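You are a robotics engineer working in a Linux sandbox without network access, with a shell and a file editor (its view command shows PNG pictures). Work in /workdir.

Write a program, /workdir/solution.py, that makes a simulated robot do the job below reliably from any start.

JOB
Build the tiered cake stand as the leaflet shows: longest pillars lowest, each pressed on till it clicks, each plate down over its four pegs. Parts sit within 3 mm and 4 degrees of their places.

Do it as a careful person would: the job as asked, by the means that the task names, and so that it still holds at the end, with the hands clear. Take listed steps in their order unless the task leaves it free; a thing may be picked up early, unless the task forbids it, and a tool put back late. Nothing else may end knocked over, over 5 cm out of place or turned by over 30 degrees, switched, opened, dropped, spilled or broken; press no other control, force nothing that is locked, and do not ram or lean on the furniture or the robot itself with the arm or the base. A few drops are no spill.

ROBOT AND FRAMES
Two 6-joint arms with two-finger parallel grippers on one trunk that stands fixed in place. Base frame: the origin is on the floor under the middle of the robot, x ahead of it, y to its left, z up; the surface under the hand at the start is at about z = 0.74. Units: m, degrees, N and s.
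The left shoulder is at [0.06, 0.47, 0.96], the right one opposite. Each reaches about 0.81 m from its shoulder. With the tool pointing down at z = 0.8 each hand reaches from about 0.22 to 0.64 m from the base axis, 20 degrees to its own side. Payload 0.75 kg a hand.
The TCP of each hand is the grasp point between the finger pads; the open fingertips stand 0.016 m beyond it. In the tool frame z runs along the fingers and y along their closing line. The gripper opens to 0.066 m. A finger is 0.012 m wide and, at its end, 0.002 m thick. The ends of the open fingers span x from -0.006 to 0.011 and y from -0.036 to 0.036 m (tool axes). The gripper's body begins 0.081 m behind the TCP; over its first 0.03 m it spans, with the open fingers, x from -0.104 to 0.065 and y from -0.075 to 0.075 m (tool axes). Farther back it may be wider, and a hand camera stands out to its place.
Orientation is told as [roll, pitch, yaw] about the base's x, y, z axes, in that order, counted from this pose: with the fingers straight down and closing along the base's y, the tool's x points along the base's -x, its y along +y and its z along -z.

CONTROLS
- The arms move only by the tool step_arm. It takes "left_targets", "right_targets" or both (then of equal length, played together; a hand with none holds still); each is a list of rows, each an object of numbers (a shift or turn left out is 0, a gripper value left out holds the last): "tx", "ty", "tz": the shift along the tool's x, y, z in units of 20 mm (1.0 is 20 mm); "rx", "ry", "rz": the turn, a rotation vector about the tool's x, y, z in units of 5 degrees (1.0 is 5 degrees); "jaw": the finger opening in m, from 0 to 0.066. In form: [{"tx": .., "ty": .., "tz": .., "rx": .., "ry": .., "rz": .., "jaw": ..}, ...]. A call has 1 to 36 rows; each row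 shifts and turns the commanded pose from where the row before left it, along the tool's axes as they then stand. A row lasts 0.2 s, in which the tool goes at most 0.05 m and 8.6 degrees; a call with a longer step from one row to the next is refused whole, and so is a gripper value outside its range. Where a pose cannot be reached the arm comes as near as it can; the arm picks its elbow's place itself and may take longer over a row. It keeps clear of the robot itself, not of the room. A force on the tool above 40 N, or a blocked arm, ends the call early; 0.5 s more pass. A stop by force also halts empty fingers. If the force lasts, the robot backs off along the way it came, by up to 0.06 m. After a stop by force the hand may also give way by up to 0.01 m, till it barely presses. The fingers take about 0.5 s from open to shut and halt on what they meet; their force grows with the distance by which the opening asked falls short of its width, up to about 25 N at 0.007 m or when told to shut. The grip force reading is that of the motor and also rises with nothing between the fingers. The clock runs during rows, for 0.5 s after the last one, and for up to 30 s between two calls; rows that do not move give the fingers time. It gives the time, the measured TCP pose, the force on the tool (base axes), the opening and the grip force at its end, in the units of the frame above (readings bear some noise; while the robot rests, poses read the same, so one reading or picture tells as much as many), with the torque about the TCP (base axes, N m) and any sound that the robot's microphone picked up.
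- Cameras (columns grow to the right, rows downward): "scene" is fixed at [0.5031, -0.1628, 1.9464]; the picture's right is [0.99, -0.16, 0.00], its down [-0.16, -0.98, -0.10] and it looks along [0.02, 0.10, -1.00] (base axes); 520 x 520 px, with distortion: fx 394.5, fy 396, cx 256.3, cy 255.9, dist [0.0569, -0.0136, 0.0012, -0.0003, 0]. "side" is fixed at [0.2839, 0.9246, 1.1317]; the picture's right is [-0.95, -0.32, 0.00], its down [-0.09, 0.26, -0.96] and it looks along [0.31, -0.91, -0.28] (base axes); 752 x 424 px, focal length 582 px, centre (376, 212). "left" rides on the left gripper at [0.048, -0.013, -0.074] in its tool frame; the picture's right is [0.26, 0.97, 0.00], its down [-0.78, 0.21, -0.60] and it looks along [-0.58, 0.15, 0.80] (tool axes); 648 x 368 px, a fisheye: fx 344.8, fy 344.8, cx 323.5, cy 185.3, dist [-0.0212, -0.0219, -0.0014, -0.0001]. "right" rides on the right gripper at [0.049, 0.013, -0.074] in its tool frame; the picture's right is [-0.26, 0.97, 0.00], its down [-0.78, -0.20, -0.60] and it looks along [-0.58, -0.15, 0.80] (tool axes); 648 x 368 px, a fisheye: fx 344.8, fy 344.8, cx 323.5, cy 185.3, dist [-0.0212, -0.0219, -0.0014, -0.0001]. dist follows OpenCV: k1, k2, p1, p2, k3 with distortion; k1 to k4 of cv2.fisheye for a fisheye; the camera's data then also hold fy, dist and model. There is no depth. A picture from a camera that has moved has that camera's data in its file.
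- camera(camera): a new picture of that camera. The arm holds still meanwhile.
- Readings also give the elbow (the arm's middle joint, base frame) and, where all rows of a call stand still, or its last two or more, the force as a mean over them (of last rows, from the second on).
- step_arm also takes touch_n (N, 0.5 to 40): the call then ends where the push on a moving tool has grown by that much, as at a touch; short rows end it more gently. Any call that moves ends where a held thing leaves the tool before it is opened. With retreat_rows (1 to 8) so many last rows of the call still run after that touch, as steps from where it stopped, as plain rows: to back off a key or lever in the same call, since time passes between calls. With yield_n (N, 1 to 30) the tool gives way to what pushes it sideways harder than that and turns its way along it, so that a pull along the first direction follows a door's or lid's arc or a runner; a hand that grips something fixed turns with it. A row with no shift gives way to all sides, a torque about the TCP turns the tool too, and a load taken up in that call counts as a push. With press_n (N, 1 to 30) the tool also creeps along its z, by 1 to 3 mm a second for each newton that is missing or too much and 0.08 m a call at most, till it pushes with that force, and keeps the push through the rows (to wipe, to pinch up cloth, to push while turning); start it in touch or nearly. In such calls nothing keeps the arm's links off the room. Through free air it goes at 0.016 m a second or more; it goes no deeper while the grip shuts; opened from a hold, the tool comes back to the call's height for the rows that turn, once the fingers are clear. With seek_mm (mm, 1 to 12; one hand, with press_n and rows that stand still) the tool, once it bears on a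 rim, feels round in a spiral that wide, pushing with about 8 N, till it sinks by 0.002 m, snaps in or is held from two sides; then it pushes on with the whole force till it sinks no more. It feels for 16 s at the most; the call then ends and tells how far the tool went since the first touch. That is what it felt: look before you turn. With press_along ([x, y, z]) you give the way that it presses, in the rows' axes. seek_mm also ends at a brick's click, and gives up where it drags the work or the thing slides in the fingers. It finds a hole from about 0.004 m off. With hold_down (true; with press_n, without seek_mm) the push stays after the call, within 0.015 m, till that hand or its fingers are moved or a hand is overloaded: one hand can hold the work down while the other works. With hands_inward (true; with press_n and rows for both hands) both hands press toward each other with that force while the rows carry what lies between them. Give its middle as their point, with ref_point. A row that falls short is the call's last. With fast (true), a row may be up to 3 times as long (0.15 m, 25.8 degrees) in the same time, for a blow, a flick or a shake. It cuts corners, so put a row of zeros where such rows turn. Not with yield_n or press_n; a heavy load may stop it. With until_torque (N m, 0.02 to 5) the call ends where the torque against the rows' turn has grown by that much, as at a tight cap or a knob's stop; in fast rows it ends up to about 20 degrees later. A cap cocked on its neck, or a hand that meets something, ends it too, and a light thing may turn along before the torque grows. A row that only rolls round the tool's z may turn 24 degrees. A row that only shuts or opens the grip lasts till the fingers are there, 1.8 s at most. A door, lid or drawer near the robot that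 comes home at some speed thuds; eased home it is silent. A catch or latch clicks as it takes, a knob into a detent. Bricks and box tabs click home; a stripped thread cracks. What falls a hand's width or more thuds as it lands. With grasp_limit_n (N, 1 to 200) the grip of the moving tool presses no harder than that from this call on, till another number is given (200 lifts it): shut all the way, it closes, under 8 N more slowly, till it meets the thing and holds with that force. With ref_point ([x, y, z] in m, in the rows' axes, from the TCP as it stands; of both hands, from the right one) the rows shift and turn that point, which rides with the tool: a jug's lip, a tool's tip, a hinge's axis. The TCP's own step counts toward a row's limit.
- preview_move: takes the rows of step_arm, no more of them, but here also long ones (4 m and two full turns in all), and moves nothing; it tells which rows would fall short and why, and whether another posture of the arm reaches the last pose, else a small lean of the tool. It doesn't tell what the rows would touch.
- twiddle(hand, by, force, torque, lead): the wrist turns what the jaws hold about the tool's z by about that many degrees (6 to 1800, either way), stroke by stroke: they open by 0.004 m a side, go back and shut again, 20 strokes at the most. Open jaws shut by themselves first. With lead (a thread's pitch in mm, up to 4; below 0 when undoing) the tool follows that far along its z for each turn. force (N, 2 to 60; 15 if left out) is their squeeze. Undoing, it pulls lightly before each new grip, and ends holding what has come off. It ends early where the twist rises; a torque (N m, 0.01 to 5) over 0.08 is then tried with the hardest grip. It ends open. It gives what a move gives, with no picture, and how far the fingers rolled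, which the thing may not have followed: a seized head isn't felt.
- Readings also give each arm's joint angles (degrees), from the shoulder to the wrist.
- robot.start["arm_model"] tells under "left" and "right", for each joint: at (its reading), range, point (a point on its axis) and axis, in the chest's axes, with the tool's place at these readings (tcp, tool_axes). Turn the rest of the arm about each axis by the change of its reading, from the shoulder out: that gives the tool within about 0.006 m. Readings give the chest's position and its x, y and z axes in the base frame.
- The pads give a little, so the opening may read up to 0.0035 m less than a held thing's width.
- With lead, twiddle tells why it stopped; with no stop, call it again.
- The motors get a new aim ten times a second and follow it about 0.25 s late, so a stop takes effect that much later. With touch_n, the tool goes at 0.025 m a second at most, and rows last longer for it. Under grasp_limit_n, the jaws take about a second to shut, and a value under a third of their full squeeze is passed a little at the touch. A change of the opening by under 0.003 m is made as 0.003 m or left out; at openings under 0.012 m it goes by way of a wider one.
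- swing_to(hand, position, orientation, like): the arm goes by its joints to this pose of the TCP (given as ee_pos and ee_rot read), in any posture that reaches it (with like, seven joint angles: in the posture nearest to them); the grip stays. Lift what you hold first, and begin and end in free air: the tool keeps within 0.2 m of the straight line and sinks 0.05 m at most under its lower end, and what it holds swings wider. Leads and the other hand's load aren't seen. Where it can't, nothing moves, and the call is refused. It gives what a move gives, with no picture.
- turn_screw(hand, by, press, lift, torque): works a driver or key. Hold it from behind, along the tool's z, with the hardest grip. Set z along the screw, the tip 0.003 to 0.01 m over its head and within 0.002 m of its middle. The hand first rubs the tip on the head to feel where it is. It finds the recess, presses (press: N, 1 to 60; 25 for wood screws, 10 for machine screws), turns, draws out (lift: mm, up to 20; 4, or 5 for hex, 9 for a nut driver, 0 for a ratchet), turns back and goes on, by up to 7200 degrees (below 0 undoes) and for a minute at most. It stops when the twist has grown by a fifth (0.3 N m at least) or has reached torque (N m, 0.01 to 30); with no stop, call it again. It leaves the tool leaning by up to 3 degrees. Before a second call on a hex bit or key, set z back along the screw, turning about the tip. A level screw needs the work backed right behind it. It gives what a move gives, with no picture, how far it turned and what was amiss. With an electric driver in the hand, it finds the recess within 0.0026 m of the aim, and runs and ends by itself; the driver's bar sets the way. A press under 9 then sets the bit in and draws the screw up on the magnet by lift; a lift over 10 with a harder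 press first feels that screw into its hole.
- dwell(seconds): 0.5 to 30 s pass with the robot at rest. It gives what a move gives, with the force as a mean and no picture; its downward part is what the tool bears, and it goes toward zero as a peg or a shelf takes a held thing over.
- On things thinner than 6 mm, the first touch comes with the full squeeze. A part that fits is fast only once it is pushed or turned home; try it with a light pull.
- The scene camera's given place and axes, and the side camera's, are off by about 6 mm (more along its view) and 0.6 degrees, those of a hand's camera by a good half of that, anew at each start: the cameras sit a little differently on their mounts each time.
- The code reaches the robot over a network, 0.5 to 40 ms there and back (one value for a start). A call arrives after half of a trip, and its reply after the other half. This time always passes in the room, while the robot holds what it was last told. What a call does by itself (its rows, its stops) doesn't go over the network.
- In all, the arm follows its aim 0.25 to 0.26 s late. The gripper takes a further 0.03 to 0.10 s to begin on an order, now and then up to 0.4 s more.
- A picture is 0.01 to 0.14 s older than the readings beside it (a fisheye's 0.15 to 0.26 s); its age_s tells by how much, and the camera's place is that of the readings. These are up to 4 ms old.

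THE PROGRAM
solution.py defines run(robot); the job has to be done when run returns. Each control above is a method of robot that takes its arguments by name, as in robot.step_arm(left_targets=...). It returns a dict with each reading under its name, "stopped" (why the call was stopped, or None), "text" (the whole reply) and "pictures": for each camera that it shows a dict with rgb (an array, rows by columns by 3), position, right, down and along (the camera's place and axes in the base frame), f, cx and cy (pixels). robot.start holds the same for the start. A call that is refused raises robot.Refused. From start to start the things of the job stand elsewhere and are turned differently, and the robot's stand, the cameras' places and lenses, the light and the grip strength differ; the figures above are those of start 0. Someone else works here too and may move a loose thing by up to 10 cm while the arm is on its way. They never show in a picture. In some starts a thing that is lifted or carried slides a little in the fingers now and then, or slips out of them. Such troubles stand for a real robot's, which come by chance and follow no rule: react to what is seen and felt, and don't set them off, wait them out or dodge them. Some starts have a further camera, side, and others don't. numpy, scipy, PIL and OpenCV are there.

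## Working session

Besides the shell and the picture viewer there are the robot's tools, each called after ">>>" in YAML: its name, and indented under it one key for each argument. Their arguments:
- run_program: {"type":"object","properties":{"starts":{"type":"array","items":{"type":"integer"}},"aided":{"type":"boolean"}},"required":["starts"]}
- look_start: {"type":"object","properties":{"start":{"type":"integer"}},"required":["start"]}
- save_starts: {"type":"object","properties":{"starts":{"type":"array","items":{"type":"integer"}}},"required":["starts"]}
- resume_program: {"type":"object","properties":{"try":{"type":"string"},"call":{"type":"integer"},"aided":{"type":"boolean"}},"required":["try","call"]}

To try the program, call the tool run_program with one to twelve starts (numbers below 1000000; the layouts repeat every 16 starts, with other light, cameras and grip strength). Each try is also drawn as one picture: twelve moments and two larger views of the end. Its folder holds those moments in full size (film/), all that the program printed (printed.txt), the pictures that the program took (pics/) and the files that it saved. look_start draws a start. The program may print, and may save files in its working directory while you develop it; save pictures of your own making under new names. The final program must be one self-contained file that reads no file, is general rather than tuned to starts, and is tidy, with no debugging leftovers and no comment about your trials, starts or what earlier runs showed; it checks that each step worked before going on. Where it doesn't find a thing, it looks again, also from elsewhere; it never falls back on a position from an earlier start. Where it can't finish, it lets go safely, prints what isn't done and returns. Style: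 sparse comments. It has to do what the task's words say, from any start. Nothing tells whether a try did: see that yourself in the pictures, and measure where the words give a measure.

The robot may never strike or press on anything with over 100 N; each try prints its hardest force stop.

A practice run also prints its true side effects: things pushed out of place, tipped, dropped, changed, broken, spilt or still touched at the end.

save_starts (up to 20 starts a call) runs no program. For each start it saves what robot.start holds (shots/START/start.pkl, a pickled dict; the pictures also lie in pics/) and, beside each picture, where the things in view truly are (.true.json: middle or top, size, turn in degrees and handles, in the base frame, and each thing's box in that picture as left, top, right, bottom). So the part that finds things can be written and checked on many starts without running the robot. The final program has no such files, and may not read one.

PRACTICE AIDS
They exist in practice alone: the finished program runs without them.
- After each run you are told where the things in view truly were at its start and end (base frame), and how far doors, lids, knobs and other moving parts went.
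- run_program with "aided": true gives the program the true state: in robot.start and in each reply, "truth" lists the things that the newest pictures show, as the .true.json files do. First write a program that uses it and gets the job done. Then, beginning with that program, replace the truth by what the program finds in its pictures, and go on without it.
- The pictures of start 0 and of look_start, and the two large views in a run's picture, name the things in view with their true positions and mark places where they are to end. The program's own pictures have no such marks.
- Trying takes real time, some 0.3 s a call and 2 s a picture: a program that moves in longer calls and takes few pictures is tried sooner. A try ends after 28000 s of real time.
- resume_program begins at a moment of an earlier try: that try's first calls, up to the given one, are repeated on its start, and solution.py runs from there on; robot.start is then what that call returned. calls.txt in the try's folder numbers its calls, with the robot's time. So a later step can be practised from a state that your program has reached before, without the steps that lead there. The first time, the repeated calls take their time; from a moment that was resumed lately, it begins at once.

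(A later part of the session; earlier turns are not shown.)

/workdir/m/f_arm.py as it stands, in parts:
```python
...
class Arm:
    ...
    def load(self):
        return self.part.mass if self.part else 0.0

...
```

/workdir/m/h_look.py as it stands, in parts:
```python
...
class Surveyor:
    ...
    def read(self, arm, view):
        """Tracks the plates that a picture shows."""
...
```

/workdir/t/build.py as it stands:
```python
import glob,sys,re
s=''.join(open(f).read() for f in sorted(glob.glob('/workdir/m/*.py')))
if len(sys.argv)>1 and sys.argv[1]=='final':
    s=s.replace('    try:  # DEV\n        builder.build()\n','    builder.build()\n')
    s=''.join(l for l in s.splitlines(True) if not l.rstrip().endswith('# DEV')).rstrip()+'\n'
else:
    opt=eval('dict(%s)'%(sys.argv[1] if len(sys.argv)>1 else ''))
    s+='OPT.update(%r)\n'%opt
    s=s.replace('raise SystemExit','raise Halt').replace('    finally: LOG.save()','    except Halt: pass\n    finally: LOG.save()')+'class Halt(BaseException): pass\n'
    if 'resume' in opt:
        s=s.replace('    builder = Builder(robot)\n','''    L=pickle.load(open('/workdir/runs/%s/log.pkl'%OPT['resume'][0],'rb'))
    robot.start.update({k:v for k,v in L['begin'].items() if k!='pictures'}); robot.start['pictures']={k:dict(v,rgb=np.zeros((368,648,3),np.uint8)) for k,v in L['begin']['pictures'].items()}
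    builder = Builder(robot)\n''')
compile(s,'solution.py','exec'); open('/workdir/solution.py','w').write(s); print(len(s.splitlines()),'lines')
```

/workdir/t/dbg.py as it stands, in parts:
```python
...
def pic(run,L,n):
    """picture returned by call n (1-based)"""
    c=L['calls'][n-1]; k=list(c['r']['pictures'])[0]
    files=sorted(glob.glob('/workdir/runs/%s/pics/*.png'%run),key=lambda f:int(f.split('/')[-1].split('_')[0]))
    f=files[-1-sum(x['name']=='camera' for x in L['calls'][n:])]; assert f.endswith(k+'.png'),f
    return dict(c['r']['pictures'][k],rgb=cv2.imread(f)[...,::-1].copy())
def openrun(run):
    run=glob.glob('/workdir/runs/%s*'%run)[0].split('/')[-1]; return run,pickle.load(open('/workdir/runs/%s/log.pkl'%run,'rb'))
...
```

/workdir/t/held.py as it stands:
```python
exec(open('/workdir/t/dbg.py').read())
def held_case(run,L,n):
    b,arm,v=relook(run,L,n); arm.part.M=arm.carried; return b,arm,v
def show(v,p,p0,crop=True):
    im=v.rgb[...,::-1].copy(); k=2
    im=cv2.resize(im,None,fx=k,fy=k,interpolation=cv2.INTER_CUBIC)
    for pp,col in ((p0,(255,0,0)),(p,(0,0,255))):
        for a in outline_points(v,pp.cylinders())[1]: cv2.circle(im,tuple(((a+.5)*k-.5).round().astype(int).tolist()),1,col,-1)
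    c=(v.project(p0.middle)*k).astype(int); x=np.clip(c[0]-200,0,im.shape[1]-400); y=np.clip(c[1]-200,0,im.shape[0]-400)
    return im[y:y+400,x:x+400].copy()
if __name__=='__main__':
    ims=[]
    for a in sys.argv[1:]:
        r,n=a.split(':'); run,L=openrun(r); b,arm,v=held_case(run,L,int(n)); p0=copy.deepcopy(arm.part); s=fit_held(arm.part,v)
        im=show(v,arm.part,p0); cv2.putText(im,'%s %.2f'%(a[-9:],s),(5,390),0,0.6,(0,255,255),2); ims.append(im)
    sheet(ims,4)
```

```bash
cd /workdir; python3 t/build.py "troubles=7"; python3 -c "import solution"; cat t/show.py; cat t/press.py
```

```text
2189 lines
import sys,re,glob
for d in sys.argv[1:]:
  for f in sorted(glob.glob('/workdir/runs/%s*/log.txt'%d)):
    print('==',f.split('/')[-2]); out=''
    for l in open(f):
        l=l.strip(); w=l.split()
        if not w or w[0] in('view','miss','confirm','closed','held','press','track'):
            if not w: continue
            if w[0]=='track' and w[2]=='False': out+=' F%s'%w[3][1]
            if w[0]=='view': out+=' v'
            if w[0]=='confirm': out+=' c'+l[l.index('share')+6:][:4]+re.sub(r'\s+',',',l[l.index('['):].replace('[ ','['))
            if w[0]=='held': out+=' h'+w[5]
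            if w[0]=='press': out+=' '+w[2]+('!' if 'snap' in l else '')
            continue
        if w[0]=='STEP': out+='\n%s/%.0fs'%(w[1],float(w[3]))
        elif w[0]=='take': out+=' '+w[1][0]+w[2]+' $'+w[4]+' a'+w[w.index('angle')+1]+(' STAGE' if 'stage' in l else '')
        elif w[0]=='hang': out+=' H'+w[2][0]
        elif w[0]=='missing': out+=' '+('' if '[0, 0, 0]' in l else l[:18])+'shift'+re.sub(r'\s+',' ',l[l.rindex('['):])
        elif w[0]=='TROUBLE': out+=' '+l[:110]
        elif w[0]=='plate': out+=' lies'+l[l.index(']')+1:].replace('  ',' ')
        elif w[0]=='found': out+=' found'+''.join(x[:2] for x in re.findall(r'\d[SL]\(',l))
        else: out+=' '+re.sub(r'\s+',' ',l)
    print(out)
exec(open('/workdir/t/dbg.py').read())
for pat in sys.argv[1:]:
  for d in sorted(glob.glob('/workdir/runs/%s*'%pat)):
    run,L=openrun(d.split('/')[-1]); print('==',run)
    lines=[l.split() for l in open(d+'/log.txt')]; n=0; out=''
    for w in lines:
        if w[:1]==['take']: side=w[1]; what=w[2]
        if w[:1]==['miss']:
            if out: print(out); out=''
            n=int(w[1]); k=0
        if w[:1]==['press'] and what!='plate':
            r=L['calls'][n+k]['r']; 
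            if k==0: r0=L['calls'][n-1]['r']; out='%d %s%s grip %.0f f0 %.0f:'%(n,side[0],what,r0[side+'_finger_force'],r0[side+'_contact_force'][2])
            f=r[side+'_contact_force']; out+='  %s%s/%.0f,%.0f'%(w[2],'!' if 'snap' in ' '.join(w) else '',f[2],np.hypot(f[0],f[1])); k+=1
    print(out)
```

>>> run_program:
  starts: [45,50,36]
  aided: true

```text
start 45: the program ran to its end; ended at 104 s after 51 calls; force stops 0; side effects: cs pillar21 is still touched; picture: runs/022_start45/film.png
truly, at the start (base frame, m): cake stand base middle [0.63, -0.084, 0.754], turned -1.0 degrees; large cake plate middle [0.695, -0.382, 0.759], turned -93.0 degrees; medium cake plate middle [0.714, 0.227, 0.759], turned -93.0 degrees; small cake plate middle [0.556, 0.301, 0.77], turned -93.0 degrees; long pillar middle [0.556, -0.321, 0.76], turned -105.0 degrees; long pillar middle [0.565, -0.53, 0.757], turned -19.0 degrees; long pillar middle [0.562, -0.404, 0.789], turned -93.0 degrees; long pillar middle [0.559, -0.464, 0.789], turned -93.0 degrees; medium pillar middle [0.514, -0.281, 0.782], turned -93.0 degrees; medium pillar middle [0.501, -0.481, 0.76], turned 70.0 degrees; medium pillar middle [0.612, -0.532, 0.756], turned -144.0 degrees; medium pillar middle [0.516, -0.427, 0.76], turned -84.0 degrees; short pillar middle [0.58, 0.191, 0.775], turned -93.0 degrees; short pillar middle [0.617, 0.118, 0.761], turned 91.0 degrees; short pillar middle [0.531, 0.179, 0.76], turned 13.0 degrees; short pillar middle [0.517, 0.136, 0.775], turned -93.0 degrees
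truly, at the end (base frame, m): cake stand base middle [0.63, -0.084, 0.754], turned -1.0 degrees; large cake plate middle [0.695, -0.382, 0.759], turned -93.0 degrees; medium cake plate middle [0.714, 0.227, 0.759], turned -93.0 degrees; small cake plate middle [0.556, 0.301, 0.77], turned -93.0 degrees; long pillar middle [0.556, -0.321, 0.76], turned -105.0 degrees; long pillar middle [0.565, -0.53, 0.757], turned -19.0 degrees; long pillar middle [0.562, -0.404, 0.789], turned -93.0 degrees; long pillar middle [0.559, -0.464, 0.789], turned -93.0 degrees; medium pillar middle [0.514, -0.281, 0.782], turned -93.0 degrees; medium pillar middle [0.501, -0.481, 0.76], turned 70.0 degrees; medium pillar middle [0.612, -0.532, 0.756], turned -144.0 degrees; medium pillar middle [0.516, -0.427, 0.76], turned -84.0 degrees; short pillar middle [0.58, 0.191, 0.775], turned -93.0 degrees; short pillar middle [0.618, 0.116, 0.877], turned 106.0 degrees; short pillar middle [0.531, 0.181, 0.76], turned 99.0 degrees; short pillar middle [0.517, 0.136, 0.775], turned -93.0 degrees
Trying again: there is no place to lay a pillar
Trying again: there is no place to lay a pillar
Trying again: there is no place to lay a pillar
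Trying again: there is no place to lay a pillar
Trying again: there is no place to lay a pillar
Trying again: there is no place to lay a pillar
Trying again: there is no place to lay a pillar

start 50: the program ran to its end; ended at 967 s after 513 calls; force stops 0; side effects: none; picture: runs/022_start50/film.png
truly, at the start (base frame, m): cake stand base middle [0.59, 0.023, 0.754], turned -86.0 degrees; large cake plate middle [0.645, -0.275, 0.759], turned -90.0 degrees; medium cake plate middle [0.665, 0.314, 0.759], turned -89.0 degrees; small cake plate middle [0.502, 0.377, 0.77], turned -89.0 degrees; long pillar middle [0.514, -0.185, 0.789], turned -90.0 degrees; long pillar middle [0.514, -0.245, 0.789], turned -90.0 degrees; long pillar middle [0.54, -0.451, 0.752], turned -103.0 degrees; long pillar middle [0.488, -0.426, 0.757], turned -150.0 degrees; medium pillar middle [0.458, -0.185, 0.782], turned -90.0 degrees; medium pillar middle [0.518, -0.357, 0.76], turned 63.0 degrees; medium pillar middle [0.517, -0.305, 0.76], turned 41.0 degrees; medium pillar middle [0.458, -0.365, 0.782], turned -90.0 degrees; short pillar middle [0.507, 0.28, 0.76], turned 26.0 degrees; short pillar middle [0.572, 0.226, 0.76], turned 60.0 degrees; short pillar middle [0.657, 0.423, 0.76], turned 57.0 degrees; short pillar middle [0.492, 0.213, 0.76], turned -24.0 degrees
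truly, at the end (base frame, m): cake stand base middle [0.524, -0.011, 0.754], turned -92.0 degrees; large cake plate middle [0.524, -0.01, 0.843], turned -47.0 degrees; medium cake plate middle [0.523, -0.01, 0.908], turned -92.0 degrees; small cake plate middle [0.522, -0.01, 0.97], turned -47.0 degrees; long pillar middle [0.474, 0.042, 0.799], turned -3.0 degrees; long pillar middle [0.576, 0.039, 0.799], turned -131.0 degrees; long pillar middle [0.573, -0.063, 0.799], turned 116.0 degrees; long pillar middle [0.471, -0.06, 0.799], turned 162.0 degrees; medium pillar middle [0.525, 0.044, 0.871], turned 7.0 degrees; medium pillar middle [0.522, -0.064, 0.871], turned -131.0 degrees; medium pillar middle [0.47, -0.009, 0.871], turned -39.0 degrees; medium pillar middle [0.578, -0.012, 0.871], turned -92.0 degrees; short pillar middle [0.549, 0.015, 0.929], turned 114.0 degrees; short pillar middle [0.497, -0.035, 0.929], turned -21.0 degrees; short pillar middle [0.498, 0.016, 0.929], turned 91.0 degrees; short pillar middle [0.548, -0.036, 0.929], turned 142.0 degrees

start 36: the program ran to its end; ended at 1026 s after 541 calls; force stops 0; side effects: none; picture: runs/022_start36/film.png
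truly, at the start (base frame, m): cake stand base middle [0.495, 0.023, 0.754], turned -91.0 degrees; large cake plate middle [0.545, -0.275, 0.759], turned -90.0 degrees; medium cake plate middle [0.566, 0.318, 0.759], turned -92.0 degrees; small cake plate middle [0.407, 0.39, 0.77], turned -92.0 degrees; long pillar middle [0.419, -0.197, 0.76], turned 93.0 degrees; long pillar middle [0.414, -0.245, 0.789], turned -90.0 degrees; long pillar middle [0.348, -0.256, 0.76], turned -113.0 degrees; long pillar middle [0.477, -0.422, 0.758], turned -168.0 degrees; medium pillar middle [0.358, -0.185, 0.782], turned -90.0 degrees; medium pillar middle [0.372, -0.321, 0.76], turned -19.0 degrees; medium pillar middle [0.404, -0.426, 0.752], turned -96.0 degrees; medium pillar middle [0.375, -0.368, 0.76], turned 80.0 degrees; short pillar middle [0.375, 0.22, 0.76], turned -125.0 degrees; short pillar middle [0.431, 0.223, 0.775], turned -92.0 degrees; short pillar middle [0.407, 0.278, 0.76], turned -35.0 degrees; short pillar middle [0.309, 0.25, 0.752], turned -176.0 degrees
truly, at the end (base frame, m): cake stand base middle [0.496, 0.023, 0.754], turned -90.0 degrees; large cake plate middle [0.496, 0.024, 0.843], turned -136.0 degrees; medium cake plate middle [0.495, 0.025, 0.908], turned -91.0 degrees; small cake plate middle [0.495, 0.025, 0.97], turned -46.0 degrees; long pillar middle [0.546, -0.028, 0.799], turned -120.0 degrees; long pillar middle [0.547, 0.074, 0.799], turned -141.0 degrees; long pillar middle [0.444, -0.027, 0.799], turned -103.0 degrees; long pillar middle [0.445, 0.075, 0.799], turned -105.0 degrees; medium pillar middle [0.496, 0.078, 0.871], turned 164.0 degrees; medium pillar middle [0.55, 0.023, 0.871], turned -126.0 degrees; medium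 pillar middle [0.495, -0.03, 0.871], turned -103.0 degrees; medium pillar middle [0.442, 0.024, 0.871], turned -102.0 degrees; short pillar middle [0.52, -0.001, 0.929], turned 141.0 degrees; short pillar middle [0.521, 0.05, 0.929], turned -84.0 degrees; short pillar middle [0.47, 0.05, 0.929], turned 88.0 degrees; short pillar middle [0.469, -0.001, 0.929], turned -124.0 degrees
Trying again: the left arm cannot go there
```

```bash
cd /workdir; python3 t/show.py 022; cat runs/022_start45/log.txt | tail -50
```

```text
== 022_start36

0/0s F0 v v v F0 v v v v F3 v v v v v v found2S2L2L2L found1S1L0S0L1L0L1L0L shift[0. 0. 0.]
32/70s r0 $0.8 a50 c0.75[0.3,-0.8,0.6] h49.6 v h49.9 1.0 0.2 -0.4!
61/134s r0 $0.2 a50 v c0.77[0.,-1.2,-0.3] h49.5 v h49.5 0.8 -0.3!
92/204s r0 $0.7 a55 v c0.60[0.8,-2.1,-0.,] h55.2 h55.2 0.8 -0.0!
115/252s r0 $2.0 a60 v c0.68[0.3,-0.7,0.1] h58.6 h58.9 0.6 -0.3!
146/327s rplate $0.6 a25 HN HN -0.5 -0.5 v lies [ 0.6 1.2 -0.7 -1.4] 0.6
183/378s r1 $0.2 a50 c0.80[0.3,-1.7,0.3] h49.8 h49.8 0.9 -0.1!
209/421s r1 $0.8 a55 v c0.72[0.6,-0.9,-0.2] h55.2 v h55.2 -1.2!
239/470s r1 $0.9 a50 v c0.60[0.2,-2.4,0.,] h50.6 h50.6 -0.6!
266/519s r1 $1.5 a120 STAGE v c0.65[0.3,-0.9,0.,] rim
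283/559s r1 $0.1 a50 v c0.76[-0.2,0.6,-0.,] F1 h50.5 v F1 h50.3 -0.5!
314/614s lplate $0.6 a25 HT HT 0.3 0.2 v lies [0.9 0.9 0.6 0.6] 0.8
342/660s l2 $0.4 a50 v c0.67[0.9,-2.9,-0.2] h48.5 v h49.2 7.0 F2 h50.5 0.7!
384/737s l2 $0.4 a50 v c0.73[-0.3,-1.8,-0.,] h48.6 h48.6 -0.3!
407/784s l2 $0.7 a45 c0.79[-0.6,-0.3,0.3] h44.6 h45.0 -0.4!
434/827s l2 $1.6 a60 STAGE v c0.61[0.4,1.6,-0.1]
450/866s l2 $0.3 a50 v c0.64[1.2,2.5,-0.1] h50.8 h50.5 0.5!
473/912s lplate $0.5 a25 HT HT TROUBLE 490 the left arm cannot go there
490/940s v v v found shift[0. 0. 0.]
509/977s lplate $0.5 a25 HT HT 0.7 0.7 v lies [-0. -0.2 0.2 0.3] 1.6
== 022_start45

0/0s v v v v v v v v F3 v v v v v v found2L2S2L2S found1S0S0L1L0L1L1L0S shift[-0.065 0.025 0. ]
34/65s l2 $7.5 a90 STAGE v c0.65[0.6,0.2,0.1] TROUBLE 45 there is no place to lay a pillar
45/93s TROUBLE 46 there is no place to lay a pillar
46/94s TROUBLE 47 there is no place to lay a pillar
47/96s TROUBLE 48 there is no place to lay a pillar
48/98s TROUBLE 49 there is no place to lay a pillar
49/100s TROUBLE 50 there is no place to lay a pillar
50/102s TROUBLE 51 there is no place to lay a pillar
== 022_start50

0/0s F0 v v v v v v v F3 v v Fo F3 v v v found2L2L2L2L found1L1S0S1S0L1L0L0S shift[-0.07 -0.03 0. ]
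31/65s drag right [-0.035 -0.015 0. ] cost 1.3 F0 v v
52/109s drag right [-0.036 -0.011 -0. ] cost 1.3 F0 v v
69/135s r0 $0.7 a50 c0.58[0.5,-0.5,0.2] h50.1 v h50.1 1.0 -0.2!
98/184s r0 $0.3 a50 c0.81[0.3,0.5,0.6] h50.1 F0 v v h50.4 1.2 -0.1!
132/257s r0 $1.8 a50 v c0.54[1.1,1.2,0.,] F0 h50.4 v h50.4 0.2 -0.5!
155/307s r0 $2.7 a105 STAGE v c0.58[1.5,0.3,-0.3]
171/347s r0 $0.3 a50 v c0.66[0.5,-1.5,-0.5] h50.7 h50.7 0.1 -0.9!
197/394s F0 v rplate $0.6 a25 HN HN 5.1 -2.5 v lies [-0.7 -1.8 -0.4 0.7] 1.3
229/440s r1 $0.2 a50 c0.80[0.2,0.3,0.7] h50.4 v h50.1 0.7 -0.1!
254/482s r1 $0.2 a50 c0.71[1.7,-0.5,0.5] h49.8 v Fo h49.8 -1.1!
279/521s r1 $0.4 a50 v c0.66[-0.1,1.4,0.2] h48.8 h49.0 -1.4!
304/560s r1 $0.7 a55 v c0.77[0.6,0.2,-0.1] F1 h54.7 v F1 h54.9 0.4!
332/618s lplate $1.6 a40 HN HT -1.4 -1.3 v lies [ 0.1 -0.9 -0.7 0.3] 1.2
366/678s l2 $0.3 a50 v c0.51[0.8,-0.2,-0.,] h51.6 v h51.8 0.7 -0.1!
390/723s l2 $1.0 a50 v c0.72[1.3,0.5,-0.2] h51.1 h50.6 1.1!
413/769s l2 $1.3 a65 v c0.56[1.,1.,-0.1] h65.0 h65.7 1.1!
434/807s l2 $2.1 a120 STAGE v c0.65[0.3,1.9,-0.2]
453/856s l2 $0.3 a50 v c0.68[1.7,-1.2,0.1] h50.7 h50.7 -0.1!
475/896s v lplate $0.9 a40 v HT HT -0.8 -1.0 v lies [-1.3 -1.8 -0.5 0. ] 0.8
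  track 24 True (2, (34), 34, (1), 1, (0.2)) doubt 1.0 slack [ 0. -0. -0.]
  track 24 False (3, (0), 79, (0), 4, (0.1)) doubt 23.7 slack [ 0. -0. -0.]
  track 24 True (0, (26), 27, (0), 0, (0.6)) doubt 3.7 slack [ 0.  0. -0.]
 view left gain 18.0 of 34 [33. 41. 59.  2. 80.  5.]
  track 26 True (0, (34), 34, (1), 1, (0.8)) doubt 0.7 slack [ 0. -0.  0.]
 view left gain 7.7 of 34 [ 24.  54.  48.  47.  65. 100.]
  track 28 True (3, (63), 65, (4), 4, (2.9)) doubt 0.6 slack [-0. -0.  0.]
  track 28 True (2, (37), 37, (4), 4, (2.1)) doubt 0.4 slack [0.  0.  0.1]
 view left gain 5.3 of 34 [ 22.  41.  64.  24.  53. 133.]
  track 30 True (2, (86), 86, (8), 8, (2.4)) doubt 0.3 slack [-0.1  0.1 -0. ]
  track 30 True (3, (18), 25, (1), 1, (5.8)) doubt 0.5 slack [-0.2  0.1  0.3]
  track 30 True (0, (43), 45, (2), 2, (2.5)) doubt 0.8 slack [-0.3  0.1  0.2]
 view left gain 3.9 of 34 [  4.  52.  52.  46.  56. 106.]
  track 32 True (0, (80), 80, (4), 4, (1.2)) doubt 0.7 slack [ 0.1 -0.2  0.1]
  track 32 True (2, (55), 69, (5), 8, (1.2)) doubt 0.7 slack [ 0.1 -0.1  0.2]
  track 32 True (3, (43), 51, (2), 2, (5.9)) doubt 0.7 slack [ 0.2 -0.   0.3]
 view left gain 2.9 of 34 [54. 49. 35. -4. 85. 25.]
  track 34 True (3, (94), 94, (4), 4, (1.9)) doubt 0.3 slack [0.1 0.1 0.1]
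  track 34 True (2, (67), 67, (6), 7, (4.0)) doubt 0.4 slack [0.1 0.1 0. ]
 view left gain 2.7 of 34 [  13.   34.   72.    1.   74. -105.]
found 2L(0.618 0.115 0.761|1.14) 2S(0.518 0.137 0.772|3.04) 2L(0.529 0.179 0.760|1.18) 2S(0.581 0.192 0.772|2.08)
found 1S(0.514 -0.279 0.781|1.92) 0S(0.562 -0.402 0.789|1.60) 0L(0.565 -0.530 0.759|1.08) 1L(0.497 -0.477 0.765|1.08) 0L(0.559 -0.320 0.763|1.07) 1L(0.513 -0.423 0.764|1.10) 1L(0.612 -0.525 0.759|1.10) 0S(0.559 -0.461 0.789|1.58)
missing [0, 0, 0] site [ 0.566 -0.059  0.757] [-0.065  0.025  0.   ]
STEP 34 clock 65.1 cpu 12
take left 2 cost 7.5 [0.618 0.092 0.761] angle 90 0.066 stage
  track 36 True (0, (61), 61, (3), 3, (0.8)) doubt 0.5 slack [-0.  -0.1  0. ]
  track 36 True (2, (38), 41, (0), 1, (4.4)) doubt 0.4 slack [0.1 0.1 0.4]
  track 36 True (3, (39), 39, (1), 1, (12.2)) doubt 0.4 slack [ 0.2  0.  -0.1]
 view left gain 10.2 of 12 [  43.   36.   82.  -50.   39. -100.]
  confirm 36 share 0.65 [0.6 0.2 0.1]
    miss 38 [ 0.   0.5 -0.2] 0.3
    miss 38 [ 0.   0.5 -0.2] 0.3
    miss 39 [-0.8  2.5 -3.2] 0.4
    miss 40 [ 1.  -0.  -0.3] 0.3
    miss 41 [-1.   1.7 -3.4] 0.6
    miss 43 [ 0.1 -0.  -2.1] 0.1
  closed 0.0532
TROUBLE 45 there is no place to lay a pillar
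STEP 45 clock 92.9 cpu 13
TROUBLE 46 there is no place to lay a pillar
STEP 46 clock 94.0 cpu 14
TROUBLE 47 there is no place to lay a pillar
STEP 47 clock 96.0 cpu 15
TROUBLE 48 there is no place to lay a pillar
STEP 48 clock 98.0 cpu 16
TROUBLE 49 there is no place to lay a pillar
STEP 49 clock 100.0 cpu 17
TROUBLE 50 there is no place to lay a pillar
STEP 50 clock 101.9 cpu 18
TROUBLE 51 there is no place to lay a pillar
```

View /workdir/runs/022_start45/film.png

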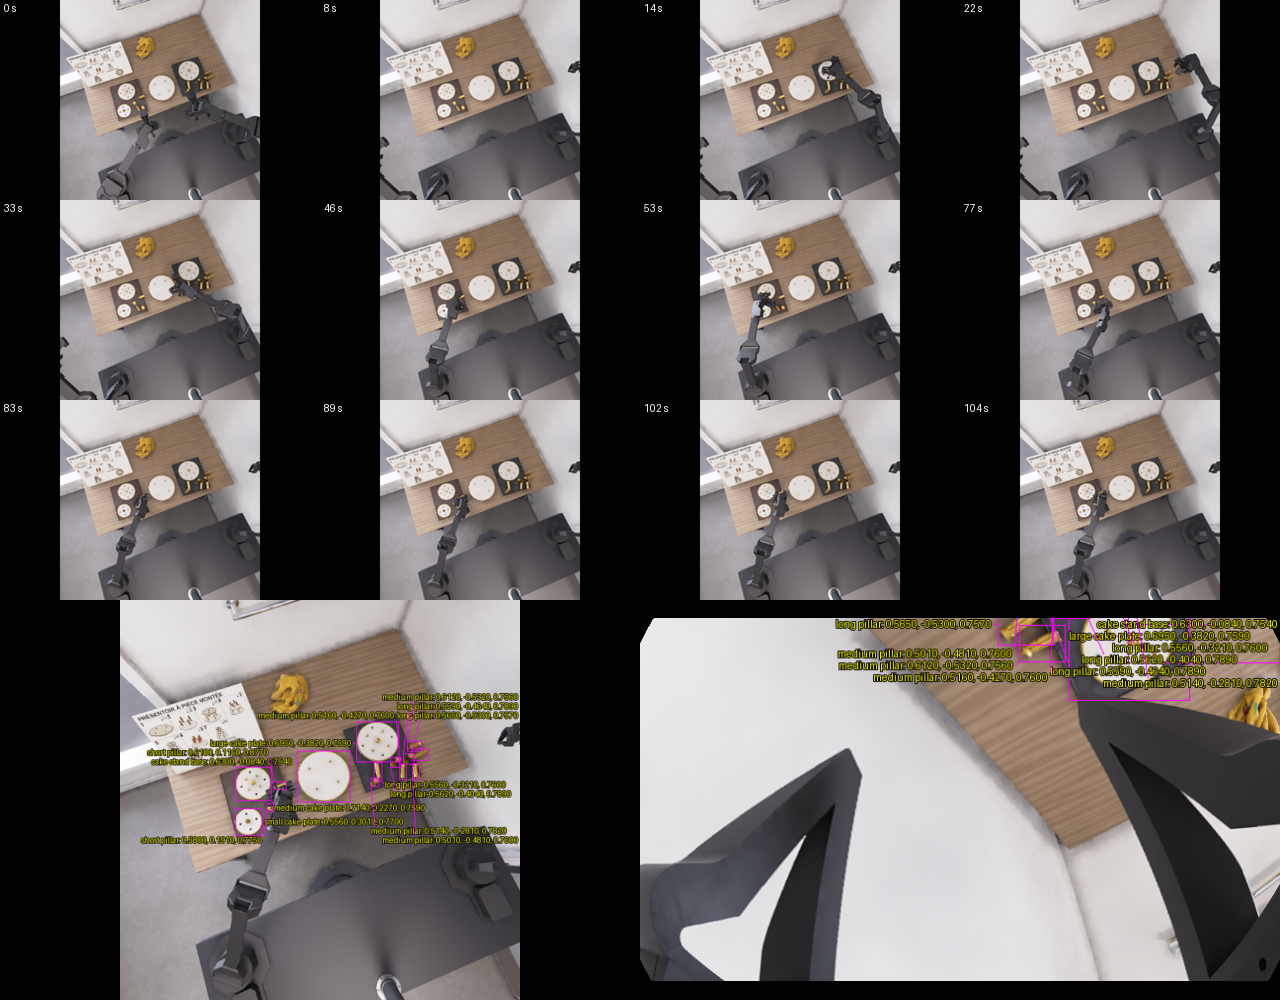

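```bash
cd /workdir; cat t/dbg.py; cat t/sub.py; grep -n -B22 -A3 "TROUBLE 490" runs/022_start36/log.txt | cut -c1-150; grep -n -B14 -A1 "TROUBLE 740" runs/021_start49/log.txt | cut -c1-150
```

```text
exec(open('/workdir/t/common.py').read())
class FakeRobot:
    class Refused(Exception): pass
def pic(run,L,n):
    """picture returned by call n (1-based)"""
    c=L['calls'][n-1]; k=list(c['r']['pictures'])[0]
    files=sorted(glob.glob('/workdir/runs/%s/pics/*.png'%run),key=lambda f:int(f.split('/')[-1].split('_')[0]))
    f=files[-1-sum(x['name']=='camera' for x in L['calls'][n:])]; assert f.endswith(k+'.png'),f
    return dict(c['r']['pictures'][k],rgb=cv2.imread(f)[...,::-1].copy())
def openrun(run):
    run=glob.glob('/workdir/runs/%s*'%run)[0].split('/')[-1]; return run,pickle.load(open('/workdir/runs/%s/log.pkl'%run,'rb'))
def state(run,L,n,kind=None):
    """builder as of the last snapshot at or before n calls"""
    r=FakeRobot(); r.start=dict(L['begin'],pictures={k:dict(v,rgb=np.zeros((368,648,3),np.uint8)) for k,v in L['begin']['pictures'].items()})
    b=Builder(r); st=[t for t in L['snaps'] if t['n']<=n and kind in(None,t['kind'])][-1]; LOG.restore(b,st,L['table'])
    b.link.readings=([L['begin']]+[c['r'] for c in L['calls'][:n] if c['name']!='camera'])[-1]
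    return b
def relook(run,L,n):
    b=state(run,L,n-1); p=pic(run,L,n); side=list(L['calls'][n-1]['r']['pictures'])[0]
    b.link.robot.camera=lambda camera:dict(pictures={camera:p}); arm=[a for a in b.arms if a.side==side][0]
    return b,arm,b.look(arm)
def draw(v,b,extra=()):
    im=v.rgb[...,::-1].copy(); e=cv2.morphologyEx(v.free,cv2.MORPH_GRADIENT,np.ones((2,2)))>0; im[e]=(255,120,0)
    for p in [*b.world.loose,*extra,*(q for pl in b.plates for q in pl.pillars())]:
        im[cv2.morphologyEx(v.silhouette(p.cylinders()),cv2.MORPH_GRADIENT,np.ones((2,2)))>0]=(0,0,255)
    for p in b.plates:
        P=apply(p.M,np.vstack([ring(p.shape.white,60),p.holes,p.pegs+UP*0.01]))
        for a in v.project(P[unit(P-v.eye)@v.M[:3,2]>0.4]): cv2.circle(im,tuple(np.clip(a,-99,999).round().astype(int).tolist()),1,(0,200,0),-1)
    return im
def truth(L,n,name=''):
    return [(t['name'],t['centre'],t.get('tilt'),t.get('yaw')) for t in L['calls'][n-1]['r'].get('truth',[]) if name in t['name']]
def sub(f,*pairs):
    s=open('/workdir/m/'+f).read()
    for a,b in pairs:
        assert s.count(a)==1,(f,a,s.count(a)); s=s.replace(a,b)
    open('/workdir/m/'+f,'w').write(s)
373-  closed 0.0167
374-  track 462 True (2, (36), 42, (1), 1, (8.3)) doubt 0.3 slack [-0.1 -0.1 -0.6]
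375-  held 462 share 0.40 angle 50.8 [array([ 0.6, -0.5]), (0.54)] foot [-2.   2.5  0.1]
376-  track 464 True (2, (32), 39, (1), 1, (6.4)) doubt 0.2 slack [-0.1 -0.4 -0.1]
377-  held 464 share 0.42 angle 50.5 [array([0.6, 0.2]), (0.59)] foot [ 0.3 -0.1 -0.3]
378-    miss 467 [-0.4  0.2 13.2] 0.3
379-    miss 468 [-1.5 -0.3  5.2] 0.2
380-    miss 469 [-0.8 -0.8  1.8] 0.5
381-   press h 0.5 snap 0.0167
382-STEP 473 clock 911.7 cpu 44
383-  track 475 True (2, (61), 61, (4), 4, (1.1)) doubt 0.2 slack [ 0.1 -0.   0.4]
384-take left plate cost 0.5 [0.401 0.392 0.752] angle 25 0.044 
385-  track 477 True (3, (96), 96, (4), 4, (2.8)) doubt 0.1 slack [-0.2 -0.4  0.3]
386-    miss 479 [-2.  -1.3  0.1] 0.3
387-    miss 481 [-0.8 -0.1 -0.3] 0.2
388-    miss 482 [0.5 0.5 3.2] 0.3
389-    miss 483 [ 0.2 -0.4  1. ] 0.3
390-    miss 484 [-0.2 -0.7 -0.1] 0.1
391-    miss 484 [-0.2 -0.7 -0.1] 0.1
392-  closed 0.0186
393-  hang 487 True (3, (40), 42, (1), 1, (0.9)) [-1.   1.1  0.3] [-1.   0.8 -0.1]
394-  hang 490 True (3, (37), 41, (1), 1, (16.3)) [-2.6 -1.4 -0.2] [-6.6  3.5  2.1]
395:TROUBLE 490 the left arm cannot go there
396-STEP 490 clock 939.9 cpu 46
397-    miss 498 [ 3.1  0.6 -1.5] 0.9
398-  track 505 True (3, (96), 96, (4), 4, (2.2)) doubt 0.2 slack [0.  0.  0.1]
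581-STEP 725 clock 1315.8 cpu 83
582-  track 727 True (2, (70), 70, (3), 3, (0.9)) doubt 0.2 slack [ 0.  -0.1  0.2]
583-take left plate cost 0.9 [0.379 0.385 0.752] angle 35 0.044 
584-  track 729 False (3, (61), 78, (0), 3, (13.6)) doubt 1.0 slack [0. 0. 0.]
585-  track 731 True (3, (96), 96, (4), 4, (5.2)) doubt 0.3 slack [0.  0.3 0.1]
586- view left gain 6.5 of 12 [ -2.  -6. 137.  16.  45. -72.]
587-    miss 733 [0.5 0.8 0.8] 0.2
588-    miss 733 [0.5 0.8 0.8] 0.2
589-    miss 734 [0.1 0.2 0.1] 0.3
590-    miss 734 [0.1 0.2 0.1] 0.3
591-    miss 735 [ 2.1 -0.9  0.7] 0.2
592-    miss 736 [ 0.1 -0.4 -0.2] 0.2
593-  closed 0.0186
594-  hang 739 True (3, (41), 53, (1), 1, (8.3)) [-0.6  1.5 -0.7] [ 5.4 -0.5  2.3]
595:TROUBLE 740 the left arm cannot go there
596-STEP 740 clock 1347.8 cpu 84
```

```bash
cd /workdir; cat > t/hang.py <<'E'
exec(open('/workdir/t/dbg.py').read())
ims=[]
for a in sys.argv[1:]:
    r,n=a.split(':'); n=int(n); run,L=openrun(r)
    p=pic(run,L,n); side=list(L['calls'][n-1]['r']['pictures'])[0]
    rr=[c['r'] for c in L['calls'][:n] if c['name']!='camera'][-1]
    print(a,np.round(rr[side+'_joint angles']),[ (t['name'],np.round(t['centre'],4),t.get('tilt'),t.get('yaw')) for t in L['calls'][n-1]['r'].get('truth',[]) if 'small' in t['name']])
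    ims.append(p['rgb'][...,::-1])
while len(ims)%2: ims.append(ims[0]*0)
cv2.imwrite('/workdir/v/a.png',np.vstack([np.hstack(ims[i:i+2]) for i in range(0,len(ims),2)]))
E
python3 t/hang.py 022_start36:487 022_start36:490 021_start49:739; python3 - <<'E'
import pickle
L=pickle.load(open('/workdir/runs/021_start49/log.pkl','rb'))
for c in L['calls'][737:742]: print(c['name'],c['r'].get('left_joint angles'))
print(L['calls'][738]['r']['truth'][0])
E
```

```text
022_start36:487 [ -1.  14.   0. 112.  27.  65.  51.] [('small cake plate', array([0.405, 0.389, 0.879]), 0, -92.0)]
022_start36:490 [ 42.  43.   0.  41.  11.  73. 154.] [('small cake plate', array([0.5  , 0.02 , 0.983]), 2, -46.0)]
021_start49:739 [ 30.  19.   0. 107. -25.  81. -37.] [('small cake plate', array([0.375, 0.387, 0.881]), 1, -89.0)]
step_arm [30.3, 19.2, 0.0, 106.9, -24.6, 80.8, -36.8]
camera None
step_arm [54.1, 51.6, 0.0, 27.7, -9.7, 74.3, -160.7]
step_arm [54.1, 51.7, 0.0, 27.7, -9.7, 74.3, -160.7]
step_arm [28.3, 16.3, 0.0, 109.8, -22.5, 76.3, -41.3]
{'name': 'cake stand base', 'centre': [0.472, -0.048, 0.754], 'size': [0.24, 0.24, 0.028], 'yaw': -88.0, 'tilt': 0, 'foot_top_z': [0.74, 0.768]}
```

View /workdir/v/a.png

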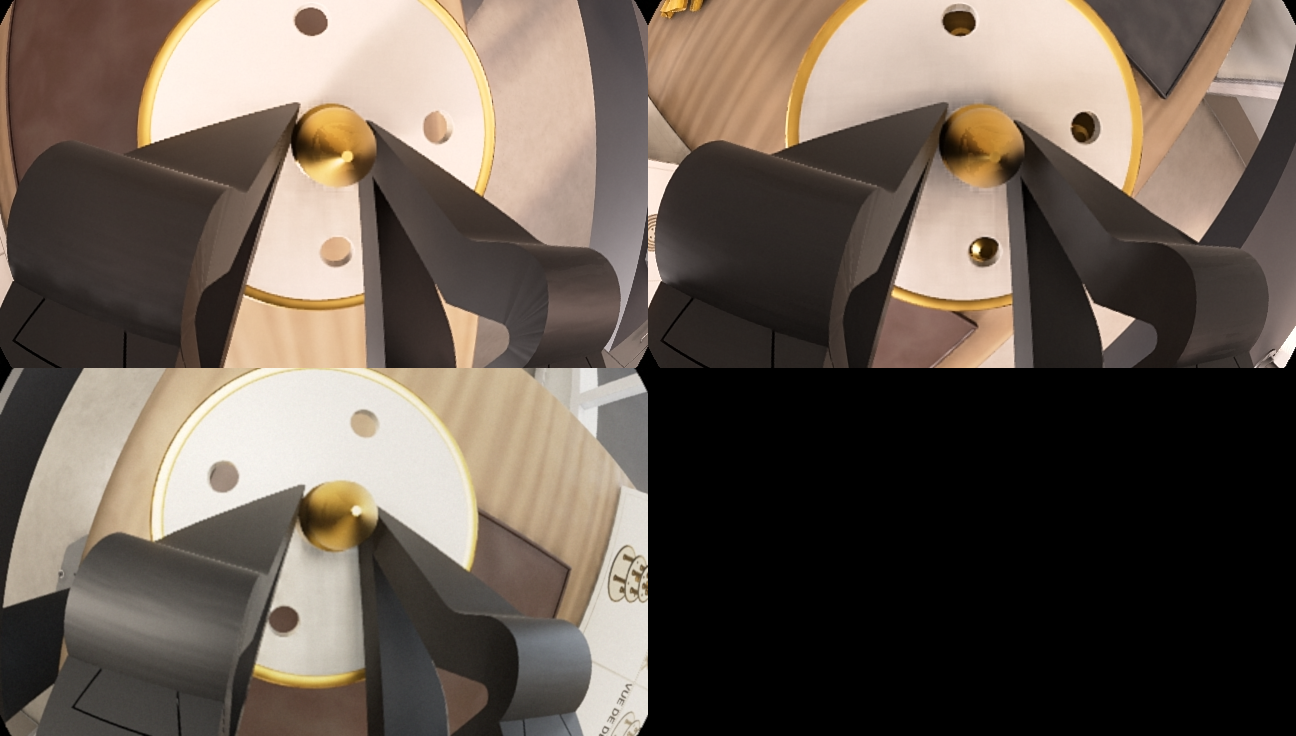

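```bash
cd /workdir; cat t/common.py | head -30; cat t/seat.py; sed -n 95,122p m/c_view.py; grep -h "hang" runs/02[012]_*/log.txt runs/019*/log.txt | cut -c1-120
```

```text
import pickle,glob,sys,time,os
for f in sorted(glob.glob('/workdir/m/*.py')): exec(compile(open(f).read(),f,'exec'))
np.set_printoptions(precision=3,suppress=True,linewidth=220)
def rp(r,h): return pose(Rotation.from_euler('xyz',r[h+'_ee_rot'],degrees=True).as_matrix()@DOWN_POSE,r[h+'_ee_pos'])
def load(s):
    L=pickle.load(open(glob.glob('/workdir/runs/01[12]_start%d/log.pkl'%s)[0],'rb')); st=L[0]['r']
    mounts={h:inverse(rp(st,h))@camera_pose(st['pictures'][h]) for h in SIDES}
    views=[]; truth={}
    for l in L:
        for t in l['r'].get('truth',[]): truth[(t['name'],tuple(np.round(t['centre'],2)))]=t
        if l['name']!='camera': continue
        h=list(l['r']['pictures'])[0]; v=View(l['r']['pictures'][h]); v.tag=l['tag']
        if h=='scene': scene=v; tr=l['r']['truth']; continue
        q0=rad(l['last'][h+'_joint angles'])[[0,1,3,4,5,6]]
        v.side=h; v.q=min(postures(h,v.M@inverse(mounts[h])),key=lambda q:np.abs(q-q0).sum()); v.jaw=l['last'][h+'_opening']; v.load=0.
        views.append(v)
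    return mounts,scene,views,tr
def true_plates(tr):
    return [next(t for t in tr if n in t['name']) for n in ('base','large','medium cake','small')]
def sheet(ims,cols,name='v/a.png'):
    ims=list(ims)
    while len(ims)%cols: ims.append(ims[0]*0)
    cv2.imwrite('/workdir/'+name,np.vstack([np.hstack(ims[i:i+cols]) for i in range(0,len(ims),cols)]))
def calibrate(s,log=False):
    mounts,scene,views,tr=load(s); K=Tracker(mounts); TP=true_plates(tr)
    for p,t in zip(K.plates,TP):
        z=TABLE+(0.018 if p.level==0 else 0.014)
        f=find_discs(scene,p.shape,z,[0.55,0],0.6)
        if log: print(p.shape.name,[(round(float(a),2),(b[:2]-t['centre'][:2]).round(3)) for a,b in f])
        K.expect(p,pose(p=f[0][1]),0.015,0.002,rad(0.15),1.0)
exec(open('/workdir/t/held.py').read().split("if __name__")[0])
ims=[]
for a in sys.argv[1:]:
    r,n=a.split(':'); n=int(n); run,L=openrun(r); b,arm,v=held_case(run,L,n); s=fit_held(arm.part,v); top=b.world.top; p=arm.part
    k=2; im=cv2.resize(v.rgb[...,::-1].copy(),None,fx=k,fy=k,interpolation=cv2.INTER_CUBIC)
    dot=lambda P,col:[cv2.circle(im,tuple(np.clip((x+.5)*k-.5,-99,9999).round().astype(int).tolist()),1,col,-1) for x in P]
    dot(outline_points(v,p.cylinders())[1],(0,0,255)); dot(v.project(apply(top.M,ring(top.shape.white,200))),(0,160,0))
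    for g in top.pegs: dot(v.project(apply(top.M,g+np.vstack([ring(PEG_RADIUS,16),ring(0.0025,8,0.01)]))),(255,0,0))
    for g in top.holes: dot(v.project(apply(top.M,g+ring(0.005,16))),(255,0,0))
    T=L['calls'][n-1]['r'].get('truth',[]); tp=[t for t in T if ('base','large','medium cake')[top.level] in t['name']]; c=apply(p.M,UP*(p.body+0.008)/2)
    tq=min((t for t in T if 'pillar' in t['name']),key=lambda t:norm(c-t['centre']))
    print(a,'plate',top.M[:3,3],'%.1f'%np.degrees(np.arctan2(top.M[1,0],top.M[0,0])),[(t['centre'],t['yaw']) for t in tp],'pillar',c,'tilt %.1f'%np.degrees(np.arccos(p.M[2,2])),tq['centre'],tq['tilt'],tq['yaw'],tq['foot_top_z'])
    cv2.putText(im,a,(5,730),0,0.8,(0,255,255),2); ims.append(im[:,200:1100])
sheet(ims,2)
                                                   > norm(to, axis=1) - margin)

    def outline(self, points):
        return cv2.convexHull(np.clip(self.project(points), -3000, 3000).round().astype(np.int32))

    def silhouette(self, cylinders):
        mask = np.zeros_like(self.free)
        for row in cylinders:
            count = 20 if row[7] < 0.02 else 60
            corners = apply(along(row[3:6], row[:3]), np.vstack([ring(row[7], count), ring(row[7], count, row[6])]))
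            ahead = unit(corners - self.eye) @ self.M[:3, 2]
            if ahead.max() > 0.4:
                cv2.fillConvexPoly(mask, self.outline(corners[ahead > -0.5]), 1)
        return mask

    def hide(self, cylinders):
        self.free[cv2.dilate(self.silhouette(cylinders), np.ones((11, 11))) > 0] = 0

    def hide_fingers(self, tool, jaw, margin):
        h, w = self.free.shape
        hidden = np.zeros_like(self.free)
        for corners in finger_hulls(jaw):
            edges = [np.linspace(a, b, 6) for a, b in itertools.combinations(apply(tool, corners), 2)]
            cv2.fillConvexPoly(hidden, self.outline(np.vstack(edges)), 1)
        y, x = np.ogrid[:h, :w]
        self.free[:] = 0
        self.free[3:-3, 3:-3] = 1
        self.free[cv2.distanceTransform(1 - hidden, cv2.DIST_L2, 3) <= margin] = 0
  hang 277 True (1, (31), 31, (0), 2, (2.4)) [-2.9  0.6 -0.1] [-1.2  0.4  2.1]
  hang 280 True (1, (30), 30, (2), 2, (2.7)) [ 1.9 -1.6  1. ] [ 1.4 -0.4 -2. ]
  hang 477 True (2, (46), 46, (3), 5, (0.4)) [ 0.6  1.4 -0.3] [-0.1 -0.2  0.1]
  hang 480 True (2, (46), 46, (3), 5, (0.0)) [ 0.2  0.  -0.1] [ 0.   0.1 -0.3]
  hang 682 True (3, (50), 57, (2), 4, (0.9)) [0.1 0.4 1.6] [ 0.3  0.3 -1.1]
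  hang 685 True (3, (51), 58, (2), 4, (0.2)) [-0.1  0.6  0. ] [-0.   0.1  0.4]
  hang 279 True (1, (23), 23, (2), 2, (1.2)) [ 1.6 -1.2 -0.4] [-0.2 -0.3 -0.2]
  hang 282 True (1, (23), 23, (1), 2, (1.8)) [ 0.9 -1.2 -2. ] [ 0.   0.3 -0. ]
  hang 474 True (2, (48), 53, (4), 5, (1.5)) [-1.9  1.8 -0.2] [-0.1 -0.1 -0.2]
  hang 477 True (2, (48), 53, (4), 5, (0.1)) [-0.4  0.4  0.1] [-0.  -0.   0.1]
  hang 725 None None [0. 0. 0.] [0. 0. 0.]
  hang 728 None None [0. 0. 0.] [0. 0. 0.]
  hang 218 True (1, (32), 32, (2), 2, (0.4)) [-0.3  0.3  0.9] [-0.1  0.2 -0.5]
  hang 221 True (1, (30), 30, (1), 2, (0.2)) [ 0.2  0.6 -0.2] [-0.2  0.   0.5]
  hang 592 True (2, (36), 38, (2), 3, (1.4)) [-1.6 -0.3 -1.1] [-0.9 -0.4  0.2]
  hang 595 True (2, (38), 38, (3), 3, (0.5)) [-0.6  0.7  0.8] [ 0.7 -0.5  0.4]
  hang 739 True (3, (41), 53, (1), 1, (8.3)) [-0.6  1.5 -0.7] [ 5.4 -0.5  2.3]
  hang 768 False (3, (50), 51, (0), 2, (12.0)) [0. 0. 0.] [0. 0. 0.]
  hang 771 True (3, (59), 59, (1), 1, (12.0)) [-1.4 -0.3  6.2] [ 2.3  0.8 -1.6]
  hang 162 None None [0. 0. 0.] [0. 0. 0.]
  hang 165 None None [0. 0. 0.] [0. 0. 0.]
  hang 327 True (2, (34), 35, (3), 3, (0.2)) [-0.2  0.9  0.4] [ 0.1 -0.1 -0. ]
  hang 330 True (2, (30), 34, (3), 3, (0.1)) [ 0.1 -0.5  0.3] [-0.1  0.3 -0.2]
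  hang 487 True (3, (40), 42, (1), 1, (0.9)) [-1.   1.1  0.3] [-1.   0.8 -0.1]
  hang 490 True (3, (37), 41, (1), 1, (16.3)) [-2.6 -1.4 -0.2] [-6.6  3.5  2.1]
  hang 523 True (3, (38), 41, (1), 1, (0.3)) [ 0.1 -0.9 -0.7] [ 0.   0.5 -0.2]
  hang 526 True (3, (35), 41, (1), 1, (1.3)) [-0.1  0.4 -0.6] [-0.5 -2.   0.4]
  hang 210 None None [0. 0. 0.] [0. 0. 0.]
  hang 213 None None [0. 0. 0.] [0. 0. 0.]
  hang 349 None None [0. 0. 0.] [0. 0. 0.]
  hang 352 True (2, (45), 46, (2), 4, (1.6)) [-1.3  2.7  0.6] [ 0.4  0.  -0.5]
  hang 490 True (3, (44), 52, (3), 4, (1.0)) [-0.   2.2  0.6] [ 0.1 -0.2 -0.4]
  hang 493 True (3, (43), 52, (2), 4, (0.2)) [-0.3  0.1  0.2] [ 0.1  0.2 -0.1]
  hang 152 True (1, (24), 24, (2), 2, (0.6)) [-0.3  0.5  0.1] [ 0.3 -0.2 -0.2]
  hang 155 True (1, (24), 24, (2), 2, (0.3)) [-0.2 -0.4  0.1] [-0.1  0.  -0.2]
  hang 397 True (2, (38), 39, (2), 4, (1.2)) [-0.7 -1.3 -0.5] [0.  0.3 0.5]
  hang 400 True (2, (39), 40, (4), 4, (0.6)) [0.5 1.1 0. ] [ 0.1 -0.2 -0.3]
  hang 578 True (3, (40), 40, (2), 2, (0.6)) [ 0.1 -1.   0.5] [-0.6  0.3  0.2]
  hang 581 True (3, (40), 40, (2), 2, (1.4)) [-1.4  0.7 -0.6] [ 0.4 -1.1  0.6]
```

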